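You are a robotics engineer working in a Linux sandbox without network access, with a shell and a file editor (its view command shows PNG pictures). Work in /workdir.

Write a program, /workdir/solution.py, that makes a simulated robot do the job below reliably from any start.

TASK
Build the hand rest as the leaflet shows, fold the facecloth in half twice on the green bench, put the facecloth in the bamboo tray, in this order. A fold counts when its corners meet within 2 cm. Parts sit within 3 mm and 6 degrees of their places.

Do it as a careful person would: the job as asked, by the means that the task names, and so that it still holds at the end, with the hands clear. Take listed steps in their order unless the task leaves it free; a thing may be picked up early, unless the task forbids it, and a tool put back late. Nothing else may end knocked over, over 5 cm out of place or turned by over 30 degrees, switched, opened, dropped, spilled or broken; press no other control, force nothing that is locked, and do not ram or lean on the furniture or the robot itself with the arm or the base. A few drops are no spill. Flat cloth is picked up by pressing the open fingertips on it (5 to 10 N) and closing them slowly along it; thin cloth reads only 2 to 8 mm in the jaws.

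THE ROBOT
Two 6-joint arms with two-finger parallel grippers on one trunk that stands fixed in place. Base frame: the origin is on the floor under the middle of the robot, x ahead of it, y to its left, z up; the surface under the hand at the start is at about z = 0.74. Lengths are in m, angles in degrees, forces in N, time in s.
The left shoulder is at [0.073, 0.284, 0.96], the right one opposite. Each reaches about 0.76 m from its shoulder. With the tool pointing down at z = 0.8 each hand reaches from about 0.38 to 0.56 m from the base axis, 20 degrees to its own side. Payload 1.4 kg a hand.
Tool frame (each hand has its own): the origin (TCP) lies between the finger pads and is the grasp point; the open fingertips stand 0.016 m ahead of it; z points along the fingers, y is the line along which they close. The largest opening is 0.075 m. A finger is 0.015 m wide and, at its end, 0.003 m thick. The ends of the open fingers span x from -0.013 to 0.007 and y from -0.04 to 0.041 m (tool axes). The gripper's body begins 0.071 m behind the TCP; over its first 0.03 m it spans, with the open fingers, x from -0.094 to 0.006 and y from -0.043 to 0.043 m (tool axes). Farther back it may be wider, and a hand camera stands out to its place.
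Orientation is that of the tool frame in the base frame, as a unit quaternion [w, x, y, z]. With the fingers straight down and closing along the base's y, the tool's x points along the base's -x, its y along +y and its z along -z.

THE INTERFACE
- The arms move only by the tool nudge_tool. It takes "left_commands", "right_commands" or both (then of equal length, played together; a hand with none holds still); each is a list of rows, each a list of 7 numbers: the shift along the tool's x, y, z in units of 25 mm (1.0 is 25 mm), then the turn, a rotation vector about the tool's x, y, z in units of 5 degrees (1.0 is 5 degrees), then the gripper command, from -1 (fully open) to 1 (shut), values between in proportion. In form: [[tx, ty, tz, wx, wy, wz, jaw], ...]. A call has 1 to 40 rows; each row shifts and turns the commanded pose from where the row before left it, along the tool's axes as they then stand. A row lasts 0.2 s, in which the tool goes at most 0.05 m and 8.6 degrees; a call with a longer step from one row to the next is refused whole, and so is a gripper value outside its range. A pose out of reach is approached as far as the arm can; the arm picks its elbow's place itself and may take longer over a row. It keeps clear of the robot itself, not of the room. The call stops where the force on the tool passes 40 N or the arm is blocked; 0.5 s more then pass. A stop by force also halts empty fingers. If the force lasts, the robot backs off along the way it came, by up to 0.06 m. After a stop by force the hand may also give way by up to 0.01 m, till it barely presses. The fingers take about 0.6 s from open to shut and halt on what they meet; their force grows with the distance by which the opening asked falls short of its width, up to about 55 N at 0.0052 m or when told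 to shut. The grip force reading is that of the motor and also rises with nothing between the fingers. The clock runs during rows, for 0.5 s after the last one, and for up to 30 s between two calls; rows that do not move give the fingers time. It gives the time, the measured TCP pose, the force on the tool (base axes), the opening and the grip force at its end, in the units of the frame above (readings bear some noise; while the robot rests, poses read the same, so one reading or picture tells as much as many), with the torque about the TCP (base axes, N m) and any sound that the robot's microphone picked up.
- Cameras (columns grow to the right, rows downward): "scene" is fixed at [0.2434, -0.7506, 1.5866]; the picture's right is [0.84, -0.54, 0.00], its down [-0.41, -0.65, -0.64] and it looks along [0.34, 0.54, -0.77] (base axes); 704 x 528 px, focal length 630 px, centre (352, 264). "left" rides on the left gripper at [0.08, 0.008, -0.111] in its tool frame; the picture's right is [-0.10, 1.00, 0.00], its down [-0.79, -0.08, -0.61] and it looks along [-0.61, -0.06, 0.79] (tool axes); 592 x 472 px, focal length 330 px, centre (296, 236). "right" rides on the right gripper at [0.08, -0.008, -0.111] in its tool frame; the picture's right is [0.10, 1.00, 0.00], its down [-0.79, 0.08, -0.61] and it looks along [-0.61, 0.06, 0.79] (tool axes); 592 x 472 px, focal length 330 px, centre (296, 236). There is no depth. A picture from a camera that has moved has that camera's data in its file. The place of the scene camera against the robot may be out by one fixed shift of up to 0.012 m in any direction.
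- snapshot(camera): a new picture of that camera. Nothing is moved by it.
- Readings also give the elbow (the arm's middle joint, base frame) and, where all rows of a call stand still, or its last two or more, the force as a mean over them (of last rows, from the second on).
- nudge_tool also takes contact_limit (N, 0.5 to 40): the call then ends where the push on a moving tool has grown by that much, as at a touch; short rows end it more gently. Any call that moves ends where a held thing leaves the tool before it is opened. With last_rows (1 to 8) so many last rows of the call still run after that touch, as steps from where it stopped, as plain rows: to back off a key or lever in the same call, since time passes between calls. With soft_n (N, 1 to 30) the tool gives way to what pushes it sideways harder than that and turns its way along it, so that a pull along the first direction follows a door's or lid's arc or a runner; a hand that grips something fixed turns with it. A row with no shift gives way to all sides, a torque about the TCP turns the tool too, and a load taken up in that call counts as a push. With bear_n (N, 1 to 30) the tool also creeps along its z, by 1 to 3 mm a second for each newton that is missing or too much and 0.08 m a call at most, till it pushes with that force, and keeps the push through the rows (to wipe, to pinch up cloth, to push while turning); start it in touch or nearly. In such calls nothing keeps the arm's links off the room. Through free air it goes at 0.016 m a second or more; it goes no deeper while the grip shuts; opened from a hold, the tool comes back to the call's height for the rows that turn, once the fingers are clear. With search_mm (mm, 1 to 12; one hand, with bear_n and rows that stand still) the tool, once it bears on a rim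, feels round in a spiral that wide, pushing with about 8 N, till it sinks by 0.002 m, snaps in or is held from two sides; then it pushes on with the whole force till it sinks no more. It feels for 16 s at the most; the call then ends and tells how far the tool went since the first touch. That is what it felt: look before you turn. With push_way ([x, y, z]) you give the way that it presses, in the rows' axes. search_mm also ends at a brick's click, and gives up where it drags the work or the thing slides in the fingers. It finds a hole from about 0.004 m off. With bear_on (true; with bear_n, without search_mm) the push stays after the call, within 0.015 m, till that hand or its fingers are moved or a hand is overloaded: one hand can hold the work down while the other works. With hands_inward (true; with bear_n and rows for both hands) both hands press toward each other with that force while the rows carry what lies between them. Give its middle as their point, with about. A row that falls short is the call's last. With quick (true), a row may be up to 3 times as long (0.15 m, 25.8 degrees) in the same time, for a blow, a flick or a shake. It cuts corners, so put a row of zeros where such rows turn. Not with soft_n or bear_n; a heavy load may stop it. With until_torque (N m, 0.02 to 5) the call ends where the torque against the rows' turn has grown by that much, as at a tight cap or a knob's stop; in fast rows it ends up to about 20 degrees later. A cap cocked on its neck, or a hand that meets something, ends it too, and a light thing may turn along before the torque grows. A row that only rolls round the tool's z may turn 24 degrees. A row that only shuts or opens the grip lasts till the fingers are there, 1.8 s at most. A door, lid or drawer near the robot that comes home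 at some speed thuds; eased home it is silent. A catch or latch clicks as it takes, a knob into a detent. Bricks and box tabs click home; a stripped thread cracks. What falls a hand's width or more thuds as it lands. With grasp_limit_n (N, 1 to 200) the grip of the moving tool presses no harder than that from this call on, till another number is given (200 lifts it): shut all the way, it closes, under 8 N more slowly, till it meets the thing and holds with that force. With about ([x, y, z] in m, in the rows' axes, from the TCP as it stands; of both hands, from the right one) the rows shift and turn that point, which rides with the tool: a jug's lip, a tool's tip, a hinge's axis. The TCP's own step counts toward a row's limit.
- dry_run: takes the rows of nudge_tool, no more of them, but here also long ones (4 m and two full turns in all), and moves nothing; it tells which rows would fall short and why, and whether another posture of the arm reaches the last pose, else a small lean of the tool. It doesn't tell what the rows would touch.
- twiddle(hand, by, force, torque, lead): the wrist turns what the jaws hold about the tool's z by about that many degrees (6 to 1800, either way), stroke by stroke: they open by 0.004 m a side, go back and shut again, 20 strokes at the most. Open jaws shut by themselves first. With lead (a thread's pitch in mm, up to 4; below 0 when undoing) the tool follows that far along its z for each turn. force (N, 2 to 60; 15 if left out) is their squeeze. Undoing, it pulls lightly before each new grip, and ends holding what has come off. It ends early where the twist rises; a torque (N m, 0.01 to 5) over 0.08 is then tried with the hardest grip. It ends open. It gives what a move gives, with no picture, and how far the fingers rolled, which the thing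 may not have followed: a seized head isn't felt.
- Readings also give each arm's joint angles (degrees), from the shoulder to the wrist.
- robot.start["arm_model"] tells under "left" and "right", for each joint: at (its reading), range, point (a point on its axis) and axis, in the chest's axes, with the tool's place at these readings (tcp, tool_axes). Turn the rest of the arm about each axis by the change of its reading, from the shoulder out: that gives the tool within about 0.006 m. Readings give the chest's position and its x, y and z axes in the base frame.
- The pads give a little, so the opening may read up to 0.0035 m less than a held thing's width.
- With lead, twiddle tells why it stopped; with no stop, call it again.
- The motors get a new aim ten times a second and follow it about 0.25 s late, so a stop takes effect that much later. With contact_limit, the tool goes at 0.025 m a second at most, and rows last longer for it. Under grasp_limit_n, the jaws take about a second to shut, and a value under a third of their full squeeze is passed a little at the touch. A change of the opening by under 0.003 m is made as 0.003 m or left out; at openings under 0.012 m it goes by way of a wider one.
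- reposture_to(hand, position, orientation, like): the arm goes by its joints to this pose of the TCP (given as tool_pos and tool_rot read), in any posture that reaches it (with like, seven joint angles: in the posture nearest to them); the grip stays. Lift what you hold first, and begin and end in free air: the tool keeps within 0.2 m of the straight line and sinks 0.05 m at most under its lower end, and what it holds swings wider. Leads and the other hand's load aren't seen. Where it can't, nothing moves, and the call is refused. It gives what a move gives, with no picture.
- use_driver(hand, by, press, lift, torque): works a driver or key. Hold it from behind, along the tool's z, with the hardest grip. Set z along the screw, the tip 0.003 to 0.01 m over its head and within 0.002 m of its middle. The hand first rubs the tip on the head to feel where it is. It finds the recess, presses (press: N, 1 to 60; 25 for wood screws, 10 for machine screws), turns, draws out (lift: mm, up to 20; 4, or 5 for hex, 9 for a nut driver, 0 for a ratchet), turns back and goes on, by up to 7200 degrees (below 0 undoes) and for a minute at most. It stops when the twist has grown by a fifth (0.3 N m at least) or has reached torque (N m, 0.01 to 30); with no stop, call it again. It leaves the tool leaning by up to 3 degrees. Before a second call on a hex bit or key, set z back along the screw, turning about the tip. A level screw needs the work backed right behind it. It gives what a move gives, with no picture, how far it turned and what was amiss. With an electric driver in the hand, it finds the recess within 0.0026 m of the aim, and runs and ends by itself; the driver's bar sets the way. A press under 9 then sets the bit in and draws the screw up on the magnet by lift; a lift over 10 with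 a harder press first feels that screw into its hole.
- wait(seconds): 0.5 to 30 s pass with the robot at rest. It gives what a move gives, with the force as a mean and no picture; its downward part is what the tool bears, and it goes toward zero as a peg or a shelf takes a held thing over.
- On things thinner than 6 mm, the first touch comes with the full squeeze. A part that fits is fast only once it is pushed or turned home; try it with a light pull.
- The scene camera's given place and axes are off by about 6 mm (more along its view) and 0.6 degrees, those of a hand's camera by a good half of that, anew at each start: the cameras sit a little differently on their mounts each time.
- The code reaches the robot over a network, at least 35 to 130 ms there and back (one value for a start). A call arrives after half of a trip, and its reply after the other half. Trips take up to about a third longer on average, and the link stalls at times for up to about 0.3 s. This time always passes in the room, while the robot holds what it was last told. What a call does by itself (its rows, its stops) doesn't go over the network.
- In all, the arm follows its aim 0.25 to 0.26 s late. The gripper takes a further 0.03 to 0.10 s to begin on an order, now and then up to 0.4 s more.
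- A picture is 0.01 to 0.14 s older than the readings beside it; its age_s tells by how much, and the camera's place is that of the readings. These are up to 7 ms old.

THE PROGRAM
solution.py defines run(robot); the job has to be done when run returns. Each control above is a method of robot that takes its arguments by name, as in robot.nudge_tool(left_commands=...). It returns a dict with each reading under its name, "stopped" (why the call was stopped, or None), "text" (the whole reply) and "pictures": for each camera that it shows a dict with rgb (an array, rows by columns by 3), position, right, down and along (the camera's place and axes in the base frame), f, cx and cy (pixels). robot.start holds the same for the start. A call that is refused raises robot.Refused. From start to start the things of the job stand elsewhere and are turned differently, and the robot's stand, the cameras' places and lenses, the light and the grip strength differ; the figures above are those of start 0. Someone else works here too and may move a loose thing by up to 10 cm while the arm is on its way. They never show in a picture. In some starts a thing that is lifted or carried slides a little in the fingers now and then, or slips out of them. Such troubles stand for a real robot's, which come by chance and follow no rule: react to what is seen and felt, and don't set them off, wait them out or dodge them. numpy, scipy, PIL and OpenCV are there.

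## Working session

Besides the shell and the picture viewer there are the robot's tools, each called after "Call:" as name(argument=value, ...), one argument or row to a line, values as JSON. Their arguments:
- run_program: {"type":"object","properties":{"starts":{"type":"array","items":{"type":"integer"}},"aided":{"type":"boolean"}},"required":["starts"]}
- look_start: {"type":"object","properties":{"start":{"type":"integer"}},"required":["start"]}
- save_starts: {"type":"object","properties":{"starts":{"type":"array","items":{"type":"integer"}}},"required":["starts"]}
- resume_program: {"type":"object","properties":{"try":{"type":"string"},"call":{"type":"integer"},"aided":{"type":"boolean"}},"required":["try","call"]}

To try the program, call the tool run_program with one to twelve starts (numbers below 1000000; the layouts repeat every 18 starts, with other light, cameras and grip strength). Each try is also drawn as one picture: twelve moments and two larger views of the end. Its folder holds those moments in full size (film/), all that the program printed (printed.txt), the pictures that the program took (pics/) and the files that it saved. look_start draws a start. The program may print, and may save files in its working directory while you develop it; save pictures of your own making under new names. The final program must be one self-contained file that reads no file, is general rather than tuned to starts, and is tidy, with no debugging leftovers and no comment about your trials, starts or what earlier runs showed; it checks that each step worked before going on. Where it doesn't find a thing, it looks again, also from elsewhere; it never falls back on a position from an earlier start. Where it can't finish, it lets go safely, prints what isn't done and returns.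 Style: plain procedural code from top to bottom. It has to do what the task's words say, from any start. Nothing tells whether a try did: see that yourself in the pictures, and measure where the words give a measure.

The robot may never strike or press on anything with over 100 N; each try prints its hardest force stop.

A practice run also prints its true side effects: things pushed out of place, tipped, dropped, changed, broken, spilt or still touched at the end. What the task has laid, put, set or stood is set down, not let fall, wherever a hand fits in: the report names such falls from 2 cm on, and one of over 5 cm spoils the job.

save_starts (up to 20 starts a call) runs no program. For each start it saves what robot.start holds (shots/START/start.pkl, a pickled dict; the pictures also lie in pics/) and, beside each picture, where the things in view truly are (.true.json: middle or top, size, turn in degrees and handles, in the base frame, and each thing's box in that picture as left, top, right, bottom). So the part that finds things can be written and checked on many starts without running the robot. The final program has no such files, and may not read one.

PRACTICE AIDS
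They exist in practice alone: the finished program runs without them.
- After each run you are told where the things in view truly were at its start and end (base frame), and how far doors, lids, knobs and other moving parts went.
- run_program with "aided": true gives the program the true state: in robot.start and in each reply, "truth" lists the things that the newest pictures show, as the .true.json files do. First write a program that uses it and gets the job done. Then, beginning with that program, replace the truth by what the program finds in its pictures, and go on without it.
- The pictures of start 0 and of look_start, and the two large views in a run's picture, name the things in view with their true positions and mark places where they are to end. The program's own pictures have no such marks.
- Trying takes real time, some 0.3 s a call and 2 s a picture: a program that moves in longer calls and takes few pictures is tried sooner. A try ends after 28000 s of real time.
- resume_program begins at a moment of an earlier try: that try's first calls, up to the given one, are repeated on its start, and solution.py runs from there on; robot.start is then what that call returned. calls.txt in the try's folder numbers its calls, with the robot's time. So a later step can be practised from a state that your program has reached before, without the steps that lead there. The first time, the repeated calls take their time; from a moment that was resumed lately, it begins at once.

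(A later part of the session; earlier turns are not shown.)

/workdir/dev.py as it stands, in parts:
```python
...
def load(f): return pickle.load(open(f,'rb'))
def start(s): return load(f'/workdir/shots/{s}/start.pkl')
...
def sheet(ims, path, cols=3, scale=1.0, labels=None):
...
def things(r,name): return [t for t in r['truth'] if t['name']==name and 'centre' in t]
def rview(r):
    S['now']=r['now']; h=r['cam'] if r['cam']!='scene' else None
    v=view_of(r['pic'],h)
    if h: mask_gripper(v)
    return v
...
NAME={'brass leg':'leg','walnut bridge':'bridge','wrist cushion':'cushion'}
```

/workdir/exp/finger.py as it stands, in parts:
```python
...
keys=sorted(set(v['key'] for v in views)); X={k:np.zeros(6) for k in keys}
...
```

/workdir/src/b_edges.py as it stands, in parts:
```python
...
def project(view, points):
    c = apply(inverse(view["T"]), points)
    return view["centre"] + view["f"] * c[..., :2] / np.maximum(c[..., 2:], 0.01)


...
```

```bash
cd /workdir && cat src/b_edges.py src/c_things.py src/z_dev.py dev.py snaps.py exp/common.py
```

```text
# ---------------------------------------------------------------- pictures

# Outline of one finger in the tool frame (y counted outward from its pad) and of the gripper's body.
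FINGER = np.array([[0.003, 0, 0.016], [-0.005, 0, 0.016], [0.003, 0.003, 0.016], [-0.005, 0.003, 0.016],
                   [0.003, 0.007, -0.008], [0.006, 0.000, -0.071], [0.006, 0.034, -0.071], [0.004, 0.025, -0.050],
                   [-0.066, 0, -0.060], [-0.066, 0.010, -0.060], [-0.018, 0, 0.0]])
PALM = np.array([[x, y, z] for x in (-0.094, 0.008) for y in (-0.048, 0.048) for z in (-0.068, -0.095)])


def view_of(picture, hand=None):
    """A picture with its camera; a hand's picture also has the mask of what its own gripper hides."""
    R = Rotation.from_matrix(np.column_stack([picture["right"], picture["down"], picture["along"]])).as_matrix()
    rgb = np.ascontiguousarray(picture["rgb"]).astype(np.uint8)
    smooth = cv2.GaussianBlur(rgb.astype(np.float32), (0, 0), 0.8)
    view = dict(rgb=rgb, log=np.log(smooth + 12), T=frame(R, picture["position"]), f=picture["f"],
                centre=np.array([picture["cx"], picture["cy"]]) - 0.5, hand=hand, free=np.ones(rgb.shape[:2], np.uint8))
    if hand:
        view["read"] = pose(hand)
        view["mount"] = inverse(view["read"]) @ view["T"]
        view["opening"] = opening(hand)
    return view


def mask_gripper(view):
    own = dict(view, T=view["mount"])
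    parts = [PALM] + [(FINGER + [0, view["opening"] / 2, 0]) * [1, side, 1] for side in (-1, 1)]
    hidden = np.zeros_like(view["free"])
    for points in parts:
        cv2.fillConvexPoly(hidden, cv2.convexHull(np.round(project(own, points)).astype(np.int32)), 1)
    view["free"] = 1 - cv2.dilate(hidden, np.ones((9, 9), np.uint8))


def project(view, points):
    c = apply(inverse(view["T"]), points)
    return view["centre"] + view["f"] * c[..., :2] / np.maximum(c[..., 2:], 0.01)


def on_plane(view, pixels, z):
    """Where the rays through these pixels meet the level plane at height z."""
    d = (np.asarray(pixels, float) - view["centre"]) / view["f"]
    rays = np.concatenate([d, np.ones_like(d[..., :1])], -1) @ view["T"][:3, :3].T
    return view["T"][:3, 3] + rays * ((z - view["T"][2, 3]) / np.minimum(rays[..., 2:], -1e-3))


def sample(image, pixels, nearest=False):
    pixels = np.asarray(pixels, np.float32)
    flat = pixels.reshape(-1, 2)
    padded = np.zeros((-(-max(len(flat), 1) // 1024) * 1024, 2), np.float32)
    padded[:len(flat)] = np.clip(flat, -3000, 3000)
    out = cv2.remap(image, padded.reshape(-1, 1024, 2), None, cv2.INTER_NEAREST if nearest else cv2.INTER_LINEAR,
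                    borderMode=cv2.BORDER_CONSTANT if nearest else cv2.BORDER_REPLICATE)
    return out.reshape((-1,) + image.shape[2:])[:len(flat)].reshape(pixels.shape[:-1] + image.shape[2:])


# ---------------------------------------------------------------- fitting shapes to edges

def ring(size, radius, z, centre=(0, 0), step=0.005):
    """Points round a rounded rectangle, with their outward normals."""
    a, b = size[0] / 2 - radius, size[1] / 2 - radius
    points, normals = [], []
    for k, (corner, length) in enumerate((((a, b), 2 * a), ((-a, b), 2 * b), ((-a, -b), 2 * a), ((a, -b), 2 * b))):
        count = int(round(radius * np.pi / 2 / step * 1.5))
        for angle in 90 * k + (np.arange(count) + 0.5) * 90 / max(count, 1):
            points.append(np.array([*corner, z]) + radius * way(angle))
            normals.append(way(angle))
        count = int(length / step)
        for s in (np.arange(count) + 0.5) * length / max(count, 1):
            points.append(np.array([*corner, z]) + radius * way(90 * k + 90) + s * way(90 * k + 180))
            normals.append(way(90 * k + 90))
    return np.array(points) + [*centre, 0], np.array(normals)


def edge(outline, facing=0, bright=0):
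    """Edge points of a ring. facing: the side of the wall that must face the camera (0: any); bright: the lighter side."""
    points, normals = outline
    return dict(p=points, n=normals, t=np.cross(UP, normals),
                facing=np.full(len(points), facing), bright=np.full(len(points), bright))


def join(*edges):
    return {key: np.concatenate([e[key] for e in edges]) for key in edges[0]}


def pick(edges, keep):
    return {key: value[keep] for key, value in edges.items()}


def behind(view, points, T, size, margin=0.002):
    """Which points the box with this middle and size hides from the camera."""
    local, eye = apply(inverse(T), points), apply(inverse(T), view["T"][:3, 3])
    half = np.array(size) / 2 + [margin, margin, 0]
    d = eye - local
    d[np.abs(d) < 1e-9] = 1e-9
    t0, t1 = (-half - local) / d, (half - local) / d
    return np.maximum(np.minimum(t0, t1).max(1), 0.004) < np.minimum(np.maximum(t0, t1).min(1), 1)


def seen_edges(view, edges, T, blockers):
    """The edge points in plain view: place, picture point, picture normal and lighter side."""
    if callable(edges):
        edges = edges(apply(inverse(T), view["T"][:3, 3]))
    X = apply(T, edges["p"])
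    to_eye = view["T"][:3, 3] - X
    normal = edges["n"] @ T[:3, :3].T
    facing = (to_eye * normal).sum(1) / np.linalg.norm(to_eye, axis=1) * edges["facing"]
    u = project(view, X)
    along = project(view, X + 0.001 * edges["t"] @ T[:3, :3].T) - u
    across = np.column_stack([along[:, 1], -along[:, 0]]) / np.maximum(np.linalg.norm(along, axis=1), 1e-9)[:, None]
    across *= np.where(((project(view, X + 0.001 * normal) - u) * across).sum(1) < 0, -1, 1)[:, None]
    keep = ((edges["facing"] == 0) | (facing > 0.1)) & (to_eye @ view["T"][:3, 2] < -0.03)
    for side in (-3, 3):
        keep &= sample(view["free"], u + side * across, nearest=True) > 0
    for B, size in blockers:
        keep &= ~behind(view, X, B, size)
    return X[keep], u[keep], across[keep], edges["bright"][keep]


def edge_strength(view, u, across, bright, reach):
    """Offsets along each normal and how much of an edge there is at each, from 0 to 1."""
    offsets = np.arange(-reach - 1, reach + 1.1, 0.5)
    along = np.column_stack([-across[:, 1], across[:, 0]])
    line = u[:, None] + offsets[None, :, None] * across[:, None]
    profile = sum(sample(view["log"], line + s * along[:, None]) for s in (-2, -0.7, 0.7, 2)) / 4
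    step = profile[:, 4:] - profile[:, :-4]
    light = step.mean(2)
    colour = np.linalg.norm(step - light[..., None], axis=2)
    light = np.where(light * bright[:, None] < 0, 0.3 * light, light)
    size = np.hypot(light, 2.0 * colour)
    crest = size / np.maximum(ndimage.maximum_filter1d(size, 7, axis=1), 1e-6)
    return offsets[2:-2], size ** 2 / (size ** 2 + 0.07 ** 2) * crest ** 8


def fit_edges(view, edges, T, spread, blockers=(), scales=(6, 4, 2.5, 1.5, 1.0), home=None, pivot=None):
    """Move a shape till its edges lie on the picture's. spread: how far each of its six freedoms (m, degrees,
    in its own axes) may be from home. Returns the pose, the share of edge points matched and their number."""
    home = T if home is None else home
    spread = np.array(spread, float) * [1, 1, 1, np.pi / 180, np.pi / 180, np.pi / 180] + 1e-7
    P = np.eye(4) if pivot is None else frame(np.eye(3), pivot)
    for scale in scales:
        X, u, across, bright = seen_edges(view, edges, T, blockers)
        count = len(X)
        if count < 8:
            return dict(T=T, share=0.0, count=count, firmness=np.zeros((6, 6)))
        offsets, strength = edge_strength(view, u, across, bright, int(3 * scale + 2))
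        F = T @ P
        local = apply(inverse(F), X)
        J = np.zeros((count, 6))
        for k, axis in enumerate(np.eye(3)):
            for column, motion in ((k, axis), (k + 3, np.cross(axis, local))):
                J[:, column] = ((project(view, apply(F, local + 1e-5 * motion)) - u) * across).sum(1) / 1e-5
        D = inverse(home @ P) @ F
        away = np.concatenate([D[:3, 3], rotvec(D[:3, :3])])
        x = np.zeros(6)
        for _ in range(8):
            weights = strength * np.exp(-0.5 * ((offsets - (J @ x)[:, None]) / scale) ** 2)
            total = weights.sum(1)
            target = (weights * offsets).sum(1) / np.maximum(total, 1e-9)
            w = total / (total + 0.6) / (3 * scale ** 2)
            firmness = J.T @ (J * w[:, None])
            x = np.linalg.solve(firmness + np.diag(spread ** -2), J.T @ (w * target) - away / spread ** 2)
        share = float((strength * (np.abs(offsets - (J @ x)[:, None]) < 1.0)).max(1).mean())
        T = F @ frame(Rotation.from_rotvec(x[3:]).as_matrix(), x[:3]) @ inverse(P)
    return dict(T=T, share=share, count=count, firmness=firmness)


# ---------------------------------------------------------------- the kit (each frame in the middle of its part)

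TRAY_SIZE = (0.235, 0.286, 0.022)
WELL_SIZE, WELL_MIDDLE, WELL_FLOOR = (0.2185, 0.2085), (0.0, -0.0308), -0.004
HOLES = np.array([[-0.0695, 0.110, 0.011], [0.0695, 0.110, 0.011]])
HOLE_WIDTH = 0.0245
SIZE = dict(leg=(0.024, 0.024, 0.070), bridge=(0.198, 0.050, 0.019), cushion=(0.080, 0.038, 0.024))
POCKET_SIZE, POCKET_X = (0.082, 0.040), 0.0505

TRAY_EDGES = join(
    edge(ring(TRAY_SIZE[:2], 0.0115, 0.0105)), edge(ring(TRAY_SIZE[:2], 0.0115, -0.011), facing=1),
    edge(ring(WELL_SIZE, 0.006, 0.0105, WELL_MIDDLE), bright=1),
    *[edge(ring((HOLE_WIDTH, HOLE_WIDTH), HOLE_WIDTH / 2, 0.0105, hole[:2]), bright=1) for hole in HOLES])


# ---------------------------------------------------------------- dev only
import pickle, time, os
np.set_printoptions(precision=4, suppress=True, linewidth=200)

def truth(name, key='centre'):
    return [t for t in S['truth'] if t['name'] == name and key in t]

def snap(cam, tag=''):
    r = S['robot'].snapshot(camera=cam)
    if 'truth' in r: S['truth'] = r['truth']
    p = r['pictures'][cam]
    n = S['n'] = S.get('n', 0) + 1
    rec = dict(pic=p, cam=cam, tag=tag, truth=r.get('truth'), now={k: v for k, v in S['now'].items() if k not in ('pictures', 'text', 'truth', 'arm_model')})
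    pickle.dump(rec, open(f'snap_{n:03d}_{cam}_{tag}.pkl', 'wb'))
    return p

def show(tag, hand):
    r = S['now']
    D = inverse(S['aim'][hand]) @ pose(hand)
    print(f"{tag:14s} t={r['t']:.1f} p={np.array(r[hand+'_tool_pos'])} err={((pose(hand)[:3,3]-S['aim'][hand][:3,3])*1000).round(1)} rot={np.degrees(rotvec(D[:3,:3])).round(1)} F={r[hand+'_contact_force']} open={r[hand+'_opening']} ff={r[hand+'_finger_force']} stop={r['stopped']}")

def dev_begin(robot):
    st = robot.start
    if 'arm_model' not in st:
        st = dict(st); st['arm_model'] = pickle.load(open('/workdir/shots/0/start.pkl', 'rb'))['arm_model']
        class R: pass
        robot.start = st
    begin(robot)
    S['truth'] = robot.start.get('truth')

LOG = []
def log(*a):
    with open('log.txt', 'a') as f: print(f"[{S['now']['t']:6.1f}]", *a, file=f)

def show(tag, hand):
    r = S['now']
    D = inverse(S['aim'][hand]) @ pose(hand)
    log(f"{tag:10s} {hand[0]} p={np.array(r[hand+'_tool_pos'])} err={((pose(hand)[:3,3]-S['aim'][hand][:3,3])*1000).round(1)} rot={np.degrees(rotvec(D[:3,:3])).round(1)} F={r[hand+'_contact_force']} open={r[hand+'_opening']} ff={r[hand+'_finger_force']} stop={r['stopped']}")

def cloth():
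    t = truth('facecloth')
    return t[0] if t else None

def cshow(tag, cam='scene'):
    snap(cam, tag); c = cloth()
    if c:
        C = np.array(c['own_corners'])
        log(tag, {k: v for k, v in c.items() if k not in ('name', 'box', 'corners')}, 'sides', np.linalg.norm(C - np.roll(C, -1, 0), axis=1).round(3))
    return c
import glob, pickle, json, sys, os
src=''.join(open(f).read() for f in sorted(glob.glob('/workdir/src/[a-y]_*.py')))
exec(compile(src,'lib','exec'))
np.set_printoptions(precision=4, suppress=True, linewidth=200)
def load(f): return pickle.load(open(f,'rb'))
def start(s): return load(f'/workdir/shots/{s}/start.pkl')
class _R: pass
_r=_R(); _r.start=start(0); begin(_r)
def sheet(ims, path, cols=3, scale=1.0, labels=None):
    h=max(i.shape[0] for i in ims); w=max(i.shape[1] for i in ims)
    rows=(len(ims)+cols-1)//cols
    M=np.zeros((rows*h,cols*w,3),np.uint8)
    for k,i in enumerate(ims):
        if i.ndim==2: i=np.dstack([i]*3)
        M[(k//cols)*h:(k//cols)*h+i.shape[0],(k%cols)*w:(k%cols)*w+i.shape[1]]=i
        if labels: cv2.putText(M,str(labels[k]),((k%cols)*w+4,(k//cols)*h+int(14/scale)),cv2.FONT_HERSHEY_SIMPLEX,0.45/scale,(255,255,0),max(1,int(1/scale)))
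    if scale!=1: M=cv2.resize(M,None,fx=scale,fy=scale,interpolation=cv2.INTER_AREA if scale<1 else cv2.INTER_CUBIC)
    cv2.imwrite(path,M[...,::-1])
def tframe(t): return frame(turn(UP,t['yaw']), t['centre'])
def things(r,name): return [t for t in r['truth'] if t['name']==name and 'centre' in t]
def rview(r):
    S['now']=r['now']; h=r['cam'] if r['cam']!='scene' else None
    v=view_of(r['pic'],h)
    if h: mask_gripper(v)
    return v
def draw(v, items, k=2, rows=None, mask=False):
    im=cv2.resize(v['rgb'],None,fx=k,fy=k,interpolation=cv2.INTER_CUBIC)
    if mask:
        cs,_=cv2.findContours(cv2.resize(v['free'],None,fx=k,fy=k,interpolation=cv2.INTER_NEAREST),cv2.RETR_LIST,cv2.CHAIN_APPROX_NONE); cv2.drawContours(im,cs,-1,(255,0,255),1)
    for it in items:
        X,u,a,b=seen_edges(v,it[0],it[1],it[2] if len(it)>2 else [])
        for q in u: cv2.circle(im,tuple(np.round(((q+0.5)*k-0.5)*16).astype(int)),int(16*max(1,k/2)),it[3] if len(it)>3 else (0,60,255),-1,cv2.LINE_AA,4)
    return im[:int(rows*k)] if rows else im
NAME={'brass leg':'leg','walnut bridge':'bridge','wrist cushion':'cushion'}
exec(open('/workdir/dev.py').read())
# usage: snaps.py rundir-glob pattern cols scale [from to]
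d=sorted(glob.glob('/workdir/runs/'+sys.argv[1]))[-1]
fs=sorted(glob.glob(d+'/snap_'+(sys.argv[2] if len(sys.argv)>2 else '*')+'.pkl'))
if len(sys.argv)>5: fs=[f for f in fs if int(sys.argv[5])<=int(os.path.basename(f)[5:8])<=int(sys.argv[6])]
print(d,len(fs))
sheet([load(f)['pic']['rgb'] for f in fs],'/workdir/pics/a.png',cols=int(sys.argv[3]) if len(sys.argv)>3 else 4,scale=float(sys.argv[4]) if len(sys.argv)>4 else 0.6,labels=[os.path.basename(f)[5:-4] for f in fs])

def resync(*hands):
    for h in hands: S['aim'][h] = pose(h)

def tip_pose(p, heading, pitch=0, roll=0):
    T = down_pose(p, heading, pitch, roll)
    return shifted(T, -TIP * T[:3, 2])

def best_pose(hand, p, closing, spread=0, margin=6):
    best = None
    for flip in (90, -90):
        for d in np.arange(-spread, spread + 1, 10):
            for pitch in range(-20, 41, 5):
                T = tip_pose(p, closing + flip + d, pitch)
                s = min(slack(hand, T), slack(hand, shifted(T, [0, 0, 0.05])))
                cost = abs(pitch) + 0.5 * abs(d) + 30 * max(0, margin - s) + 0.05 * abs(joints(hand, T)[0][5])
                if best is None or cost < best[0]: best = (cost, T, s)
    return best[1], best[2]

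def lean_to(hand, T, margin=6):
    """the pose T, tipped outward about the fingertips as far as needed to reach it"""
    tip = apply(T, [0, 0, TIP]); axis = np.cross(unit((tip - S['arm'][hand]['base']) * [1, 1, 0]), UP)
    for a in range(0, 70, 3):
        R = turn(axis, a) @ T[:3, :3]
        L = frame(R, tip - TIP * R[:, 2])
        if slack(hand, L) >= margin: return L
    log('cannot reach', hand, tip)
    return L

def at(T, p):
    return frame(T[:3, :3], np.array(p) - TIP * T[:3, 2])

def pinch(poses, width=0.04, force=7):
    hs = list(poses)
    move_both({h: [shifted(T, [0, 0, 0.07])] for h, T in poses.items()}, widths={h: width for h in hs})
    move_both({h: [shifted(T, [0, 0, 0.008])] for h, T in poses.items()}, speed=0.1)
    play({h: [S['aim'][h]] * 6 for h in hs}, bear_n=force)
    for h in hs: show('bear', h)
    play({h: [S['aim'][h]] * 7 for h in hs}, {h: np.linspace(width, 0, 8)[1:] for h in hs}, bear_n=force)
    for h in hs: show('closed', h)
    move_both({h: [shifted(S['aim'][h], [0, 0, 0.04])] for h in hs}, speed=0.1)
    for h in hs: show('lifted', h)
    resync(*hs)

def home(hands=HANDS):
    move_both({h: [down_pose([0.26, 0.3 if h == 'left' else -0.3, 0.97], 0)] for h in hands})
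```

```bash
cd /workdir && cat exp/finger.py exp/calib2.py exp/e4.py exp/e3.py; ls start0/pics; ls runs; python3 - <<'E'
import pickle
s=pickle.load(open('/workdir/shots/0/start.pkl','rb'))
print(s.keys())
print(s['text'][:1500] if 'text' in s else '')
E
cat shots/0/pics/000_scene.true.json | head -c 3500
```

```text
exec(open('/workdir/dev.py').read())
def small(x): return frame(Rotation.from_rotvec(x[3:]).as_matrix(),x[:3])
views=[]
for s in range(18):
    st=start(s); S['now']=st
    for h in HANDS:
        v=view_of(st['pictures'][h],h); v['key']=(s,h); views.append(v)
for f in sorted(glob.glob('runs/006_start*/snap*jaws*pkl')):
    r=load(f); S['now']=r['now']; v=view_of(r['pic'],r['cam']); v['key']=(int(f.split('start')[1].split('/')[0]),r['cam'])
    if v['opening']>0.01: views.append(v)
M={h:frame(Rotation.from_matrix(np.mean([v['mount'][:3,:3] for v in views if v['hand']==h],0)).as_matrix(),np.mean([v['mount'][:3,3] for v in views if v['hand']==h],0)) for h in HANDS}
print(M)
for v in views: v['T']=M[v['hand']]
v0=[v for v in views if v['key']==(10,'right')][0]
def tri(a,b):
    r=least_squares(lambda p:np.r_[project(v0,p+[0,.0375,0])-a,project(v0,p+[0,.0125,0])-b],[0,0,0.]); return r.x
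def ony(a):
    r=least_squares(lambda p:project(v0,np.array([p[0],.0375,p[1]]))-a,[0,0.]); return np.array([r.x[0],0,r.x[1]])
pts=[tri(*p) for p in [((388.5,202.5),(333,197.5)),((415.7,239),(352.3,234.7)),((515.7,333.7),(432,329)),((530.3,359),(440.7,353.7)),((383,202),(328,197)),((377.3,219.7),(324.3,214.7))]]
print(np.array(pts)); print(ony((383,202)),ony((377.3,219.7)),ony((376,256)),ony((378,350)))
V=np.array([pts[0],pts[1],pts[1]*0.35+0.65*pts[2],ony((383,202)),ony((377.3,219.7)),ony((376,256)),ony((377.5,330))])
V[3:,1]=0; V[0,1]=0.003
SEG=[(0,1,8),(1,2,14),(3,4,4),(4,5,6),(5,6,10),(0,3,2)]
def model(V,w):
    P=[];Tn=[];N=[]
    for side in (1,-1):
        for k,(a,b,n) in enumerate(SEG):
            for s in (np.arange(n)+0.5)/n:
                P.append((V[a]*(1-s)+V[b]*s+[0,w/2,0])*[1,side,1]); Tn.append(unit(V[b]-V[a])*[1,side,1]); N.append([0,side,0] if k<2 else [0,-side,0] if k<5 else [1,0,1])
    n=len(P); return dict(p=np.array(P),t=np.array(Tn),n=np.array(N,float),facing=np.zeros(n),bright=np.ones(n))
keys=sorted(set(v['key'] for v in views)); X={k:np.zeros(6) for k in keys}
for it in range(4):
    obs=[]
    for v in views:
        v['T']=M[v['hand']]@small(X[v['key']]); E=model(V,v['opening'])
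        r=fit_edges(v,E,np.eye(4),[.004,.004,.004,.4,.4,.4],scales=(8,5,3,2,1.5) if it<3 else (2,1.5))
        P,u,a,b=seen_edges(v,E,r['T'],[]); o,st=edge_strength(v,u,a,b,6); w=st*np.exp(-o**2/(30 if it==0 else 6)); w=w*(w>0.5*w.max(1,keepdims=True))
        assert len(u)==len(E['p'])
        obs.append((u+a*((w*o).sum(1)/(w.sum(1)+1e-9))[:,None],a,w.max(1)*(r['share']>0.3))); v['sh']=r['share']
    V0=V.copy()
    from scipy.sparse import lil_matrix
    def res(x):
        W=x[:21].reshape(7,3); out=[]; ms={w:model(W,w)['p'] for w in set(v['opening'] for v in views)}
        for v,(m,a,w) in zip(views,obs):
            i=21+6*keys.index(v['key']); vv=dict(v,T=M[v['hand']]@small(x[i:i+6]))
            out.append(((project(vv,ms[v['opening']])-m)*a).sum(1)*w)
        return np.concatenate(out+[(x[21:].reshape(-1,6)/[.003,.003,.004,.006,.006,.006]).ravel(),(W-V0).ravel()/0.01,W[3:,1]/0.0003])
    r=least_squares(res,np.r_[V.ravel(),np.concatenate([X[k] for k in keys])],loss='soft_l1',max_nfev=8,x_scale=0.003)
    V=r.x[:21].reshape(7,3); X={k:r.x[21+6*i:27+6*i] for i,k in enumerate(keys)}
    print(np.round([v['sh'] for v in views],2)); print(r.cost,V)
A=np.array([X[k] for k in keys]); print(A.mean(0),A.std(0))
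for k in keys:
    if k[0] in (1,5,8,10,13,16): print(k,(X[k][:3]*1000).round(1),np.degrees(X[k][3:]).round(1))
exec(open('/workdir/exp/calib.py').read().split("def true(")[0])
for d in data: d['g']=gravity(d['hand'],d['read']); d['ax']=joint_axes(d['hand'],d['read']); d['J']=jacobian(d['hand'],d['read'])
def basis(d,mode):
    J=d['J']; A=d['ax'][1]; side=A[1]; out=np.cross(side,UP); R=d['read'][:3,:3]
    cols=[];sig=[]
    Z=np.zeros(3)
    if 'q' in mode: cols+=list(J.T); sig+=[.04]*6
    if 's' in mode: cols+=list(J.T); sig+=[.006]*6
    if 'r' in mode: cols+=[np.r_[Z,a] for a in A[[3,4,5]]]; sig+=[.05]*3
    if 'p' in mode: cols+=[np.r_[Z,a] for a in (side,out,UP)]; sig+=[.05]*3
    if 'b' in mode: cols+=[np.r_[Z,a] for a in np.eye(3)]; sig+=[.05]*3
    if 't' in mode: cols+=[np.r_[a,Z] for a in (side,out,UP)]; sig+=[.01]*3
    if 'T' in mode: cols+=[np.r_[a,Z] for a in np.eye(3)]; sig+=[.01]*3
    if 'g' in mode: cols+=[J[:,j]*d['g'][j] for j in (1,2,3,4)]; sig+=[.002,.002,.01,.01]
    return np.array(cols).T,np.array(sig)
for mode in ('q','qg','qt','qT','qtg','sr','srg','srt','sp','sb','qr','qrtg'):
  tot=[];ms=[];c=0
  for s in sorted(set(d['s'] for d in data)):
    for h in HANDS:
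        D=[d for d in data if d['s']==s and d['hand']==h and d['sh']>0.88]
        if len(D)<5: continue
        for d in D: d['B'],sg=basis(d,mode)
        sig=np.r_[[.003]*3+[.007]*3+[.0004]*2+[.004],sg]
        def res(x,raw=False):
            out=[]
            for d in D:
                tw=d['B']@x[9:]; T=frame(Rotation.from_rotvec(tw[3:]).as_matrix()@d['read'][:3,:3],d['read'][:3,3]+tw[:3])
                C=T@d['mount']@small(x[:6])
                E=inverse(d['T'])@d['read']@d['mount']@inverse(C)@d['T0']@small([x[6],x[7],0,0,0,x[8]])
                e=np.r_[E[:3,3],rotvec(E[:3,:3])]
                if raw:
                    p=apply(inverse(d['T']),d['read'][:3,3]); out.append(np.r_[(apply(E,p)-p)*1000,np.degrees(e[3:]),e[:3]*1000]); continue
                cov=np.linalg.inv(d['info'])+np.diag([.0004]*3+[.002]*3)**2
                out+=list(np.linalg.solve(np.linalg.cholesky(cov),e))
            return np.array(out) if raw else np.r_[out,x/sig]
        r=least_squares(res,np.zeros(len(sig)),x_scale=sig,loss='soft_l1',f_scale=2); x=r.x; c+=r.cost
        tot.append(res(x,True)); ms.append(x[:3]*1000)
        if mode in sys.argv: print(s,h[0],len(D),np.sqrt((tot[-1]**2).mean(0)).round(1),(x[:3]*1000).round(1),np.degrees(x[9:]).round(1))
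  print(mode,round(c),np.sqrt((np.vstack(tot)**2).mean(0)).round(2),'mount rms',np.sqrt((np.array(ms)**2).mean(0)).round(1))

def run(robot):
    dev_begin(robot)
    t = truth('bamboo tray')[0]; T0 = frame(turn(UP, t['yaw']), t['centre'])
    rng = np.random.default_rng(int(1000 * T0[0, 3]))
    for h in ('right', 'left'):
        v = view_of(robot.start['pictures'][h]); S['now'] = dict(S['now'])
        mount = inverse(frame(Rotation.from_quat(np.roll(robot.start[h + '_tool_rot'], -1)).as_matrix(), robot.start[h + '_tool_pos'])) @ v['T']
        v.update(mount=mount, opening=0.075); mask_gripper(v)
        b = S['arm'][h]['base']; goals = []
        while len(goals) < (14 if h == 'right' else 8):
            p = T0[:3, 3] + [rng.uniform(-0.25, 0.12), rng.uniform(-0.2, 0.35), 0]; p[2] = rng.uniform(0.87, 1.12)
            az = heading_of(p - b)
            T = down_pose(p, az + rng.uniform(-105, 105))
            T[:3, :3] = turn(way(az - 90), rng.uniform(-5, 35)) @ turn(way(az), rng.uniform(-25, 25)) @ T[:3, :3]
            if slack(h, T) < 6 or p[0] < 0.25 or p[0] > 0.52: continue
            n = len(seen_edges(dict(v, T=T @ mount), TRAY_EDGES, T0, [])[0])
            if n > (290 if p[2] > 0.93 else 230): goals.append(T)
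        goals.sort(key=lambda T: joints(h, T)[0][5])
        for T in goals:
            A = S['aim'][h]
            if min(slack(h, blend(A, T, s)) for s in np.linspace(0, 1, 9)) < 0 or abs(joints(h, A)[0][5] - joints(h, T)[0][5]) > 150:
                move(h, down_pose(b * [1, 1, 0] + [0.25, 0, 0.97], 0))
            move(h, T); show('look', h); snap(h, 'look')
        move(h, down_pose(b * [1, 1, 0] + [0.25, 0, 0.97], 0))
        if h == 'right':
            move(h, down_pose(b * [1, 1, 0] + [0.12, -0.25, 0.97], -60))
        for w in (0.05, 0.025, 0.0):
            set_jaws(h, w, 3); snap(h, 'jaws')

def run(robot):
    dev_begin(robot)
    t0 = time.time()
    c = cshow('start'); C = np.array(c['own_corners']); mid = np.array(c['centre'])
    bench = truth('green bench', 'top')[0]; edge = bench['top'][0] - 0.3475
    h = 'left'
    # drag
    shift = np.array([0.47, 0.04, 0]) - C[2] * [1, 1, 0]
    p = mid + 0.045 * unit(shift); p[2] = 0.76
    T, s = best_pose(h, p, heading_of(shift), 40); log('drag', shift, s)
    pinch({h: T}, 0.05); snap(h, 'pinched')
    move(h, shifted(pose(h), shift), speed=0.1); show('dragged', h)
    set_jaws(h, 0.05, 2)
    move(h, shifted(pose(h), [0, 0, 0.1]))
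    home(); c = cshow('dragged'); C = np.array(c['own_corners'])
    e = unit((C[3] - C[2]) * [1, 1, 0]); n = np.cross(UP, e)
    poses = {}
    for h, k, d in (('right', 2, unit(e + n)), ('left', 3, unit(n - e))):
        p = C[k] + 0.025 * d; p[2] = 0.746
        poses[h], s = best_pose(h, p, heading_of(d), 20); log(h, p, s)
    pinch(poses); snap('left', 'pinched'); snap('right', 'pinched')
    y0 = 0.05; W = 0.225
    R0 = {'right': down_pose([0, 0, 0], 45), 'left': down_pose([0, 0, 0], -45)}
    def both(points, **kw):
        move_both({h: [lean_to(h, at(R0[h], [x, y0 + (W if h == 'left' else 0), z])) for x, z in points] for h in HANDS}, **kw)
        for h in HANDS: show('both', h)
    both([(0.44, 0.86), (0.44, 1.06)], speed=0.12); cshow('hang')
    both([(0.54, 1.05)], speed=0.12)
    both([(0.54, 0.98), (0.42, 0.85), (0.29, 0.76)], speed=0.1); cshow('laid')
    play({h: [S['aim'][h]] * 2 for h in HANDS}, {h: 0.035 for h in HANDS})
    move_both({h: [shifted(S['aim'][h], [0, 0, 0.08])] for h in HANDS})
    home(); cshow('end'); snap('left', 'end')
    print('wall', time.time() - t0, S['now']['t'])
000_left.json
000_left.png
000_right.json
000_right.png
000_scene.json
000_scene.png
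002_start0
003_start0
003_start13
003_start4
003_start7
004_start14
005_start10
005_start14
006_start1
006_start10
006_start13
006_start16
006_start5
006_start8
dict_keys(['stopped', 'text', 't', 'left_tool_pos', 'left_tool_rot', 'left_contact_force', 'left_ft_torque', 'left_opening', 'left_finger_force', 'left_joint angles', 'left_elbow', 'right_tool_pos', 'right_tool_rot', 'right_contact_force', 'right_ft_torque', 'right_opening', 'right_finger_force', 'right_joint angles', 'right_elbow', 'chest position', 'chest axes', 'pictures', 'arm_model'])
t: 0.0
left_tool_pos: [0.2717, -0.0195, 0.9829]
left_tool_rot: [-0.001, 0.001, 1.0, -0.003]
left_contact_force: [0.3, 0.0, 0.2]
left_ft_torque: [-0.01, 0.0, 0.01]
left_opening: 0.075
left_finger_force: 0.0
left_joint angles: [51.2, 31.8, 0.0, 63.1, 84.9, 89.7, 51.1]
left_elbow: [0.1601, 0.1759, 1.1839]
right_tool_pos: [0.272, -0.3186, 0.9587]
right_tool_rot: [0.003, -0.003, 1.0, 0.002]
right_contact_force: [0.3, -0.6, 0.2]
right_ft_torque: [0.0, 0.02, -0.01]
right_opening: 0.075
right_finger_force: 0.0
right_joint angles: [-4.3, -3.4, 0.0, 112.7, 70.4, 89.8, -4.7]
right_elbow: [0.0641, -0.3001, 1.2241]
chest position: [-0.0, -0.0, 0.96]
chest axes: [[1.0, 0.0004, 0.0], [-0.0004, 1.0, 0.0], [0.0, 0.0, 1.0]]
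{"time_s": 0.0, "things": [{"name": "walnut bridge", "centre": [0.447, -0.419, 0.756], "size": [0.198, 0.05, 0.019], "yaw": 155.0, "tilt": 0, "foot_top_z": [0.747, 0.766], "box": [273, 399, 418, 452]}, {"name": "brass leg", "centre": [0.553, -0.314, 0.782], "size": [0.024, 0.024, 0.07], "yaw": -26.0, "tilt": 0, "foot_top_z": [0.747, 0.817], "box": [360, 309, 377, 347]}, {"name": "brass leg", "centre": [0.473, -0.275, 0.782], "size": [0.024, 0.024, 0.07], "yaw": -26.0, "tilt": 0, "foot_top_z": [0.747, 0.817], "box": [300, 314, 318, 352]}, {"name": "wrist cushion", "centre": [0.532, -0.375, 0.759], "size": [0.08, 0.038, 0.024], "yaw": 152.0, "tilt": 0, "foot_top_z": [0.747, 0.771], "box": [350, 358, 406, 389]}, {"name": "wrist cushion", "centre": [0.429, -0.325, 0.759], "size": [0.08, 0.038, 0.024], "yaw": 156.0, "tilt": 0, "foot_top_z": [0.747, 0.771], "box": [274, 363, 330, 398]}, {"name": "facecloth", "centre": [0.479, 0.193, 0.755], "corners": [[0.363, 0.136, 0.752], [0.599, 0.103, 0.743], [0.561, 0.338, 0.746], [0.401, 0.26, 0.754]], "top_z": 0.794, "own_corners": [[0.428, 0.248, 0.743], [0.363, 0.136, 0.752], [0.596, 0.139, 0.743], [0.561, 0.338, 0.746]], "lies_open": 0.48, "box": [175, 118, 270, 181]}, {"name": "green bench", "top": [0.578, -0.053, 0.74], "size": [0.847, 0.695], "yaw": -90.0}, {"name": "bamboo tray", "top": [0.471, -0.369, 0.747], "size": [0.216, 0.206], "yaw": 154.0}, {"name": "bamboo tray", "centre": [0.458, -0.396, 0.751], "size": [0.235, 0.286, 0.022], "yaw": 154.0, "tilt": 0, "foot_top_z": [0.74, 0.762], "box": [259, 318, 444, 523]}]}
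```

View /workdir/start0/pics/000_scene.png

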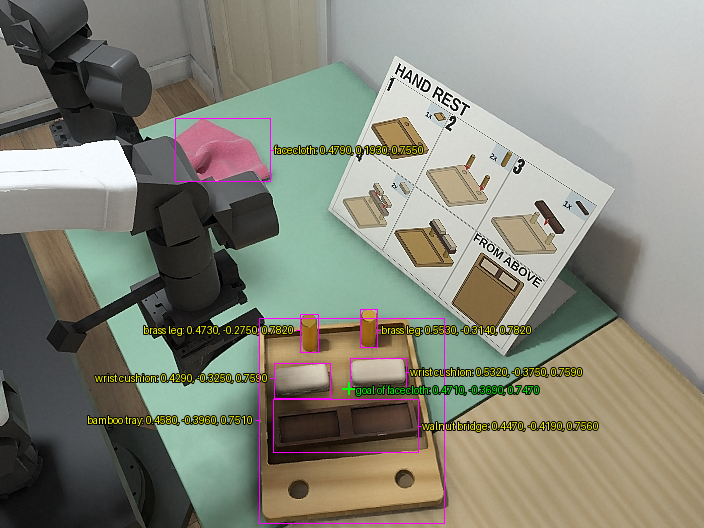

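View /workdir/start0/pics/000_right.png

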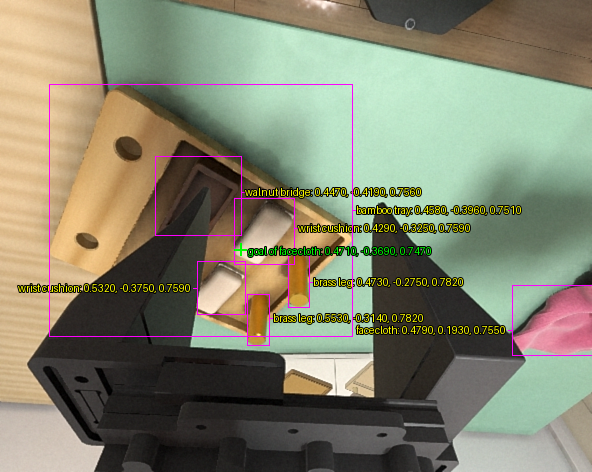

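```bash
cd /workdir && cat > /tmp/v.py <<'E'
exec(open('/workdir/dev.py').read())
c=[]
for f in sorted(glob.glob('runs/00[36]_start*/snap*pkl')):
    r=load(f)
    if r['cam']=='scene' or not r['truth']: continue
    v=rview(r)
    for n in NAME:
        for t in things(r,n):
            u=project(v,np.array(t['centre'])); d=np.linalg.norm(np.array(t['centre'])-v['T'][:3,3])
            if 90<u[0]<500 and 60<u[1]<140: c.append((n,d,f,u))
ims=[]
for n in NAME:
    L=sorted([x for x in c if x[0]==n],key=lambda x:x[1]); seen=set()
    for x in L:
        if x[2].split('/')[1] in seen: continue
        seen.add(x[2].split('/')[1]); 
        if len(seen)>3: break
        im=load(x[2])['pic']['rgb']; u=x[3].astype(int); x0=int(np.clip(u[0]-130,0,592-260)); y0=int(np.clip(u[1]-90,0,400))
        ims.append(im[y0:y0+180,x0:x0+260]); print(n,x[1],x[2])
sheet(ims,'pics/a.png',3,2.0)
E
python3 /tmp/v.py
```

```text
brass leg 0.21588612739127075 runs/006_start8/snap_012_right_look.pkl
brass leg 0.21641023543261534 runs/003_start13/snap_004_right_look.pkl
brass leg 0.22123950822581392 runs/006_start5/snap_001_right_look.pkl
walnut bridge 0.25435522404700084 runs/003_start0/snap_004_right_look.pkl
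walnut bridge 0.2589958686929195 runs/006_start16/snap_009_right_look.pkl
walnut bridge 0.26237547522586785 runs/003_start4/snap_003_right_look.pkl
wrist cushion 0.22158181333313434 runs/003_start4/snap_004_right_look.pkl
wrist cushion 0.23755079456823544 runs/003_start0/snap_004_right_look.pkl
wrist cushion 0.24209101594235177 runs/006_start16/snap_009_right_look.pkl
```

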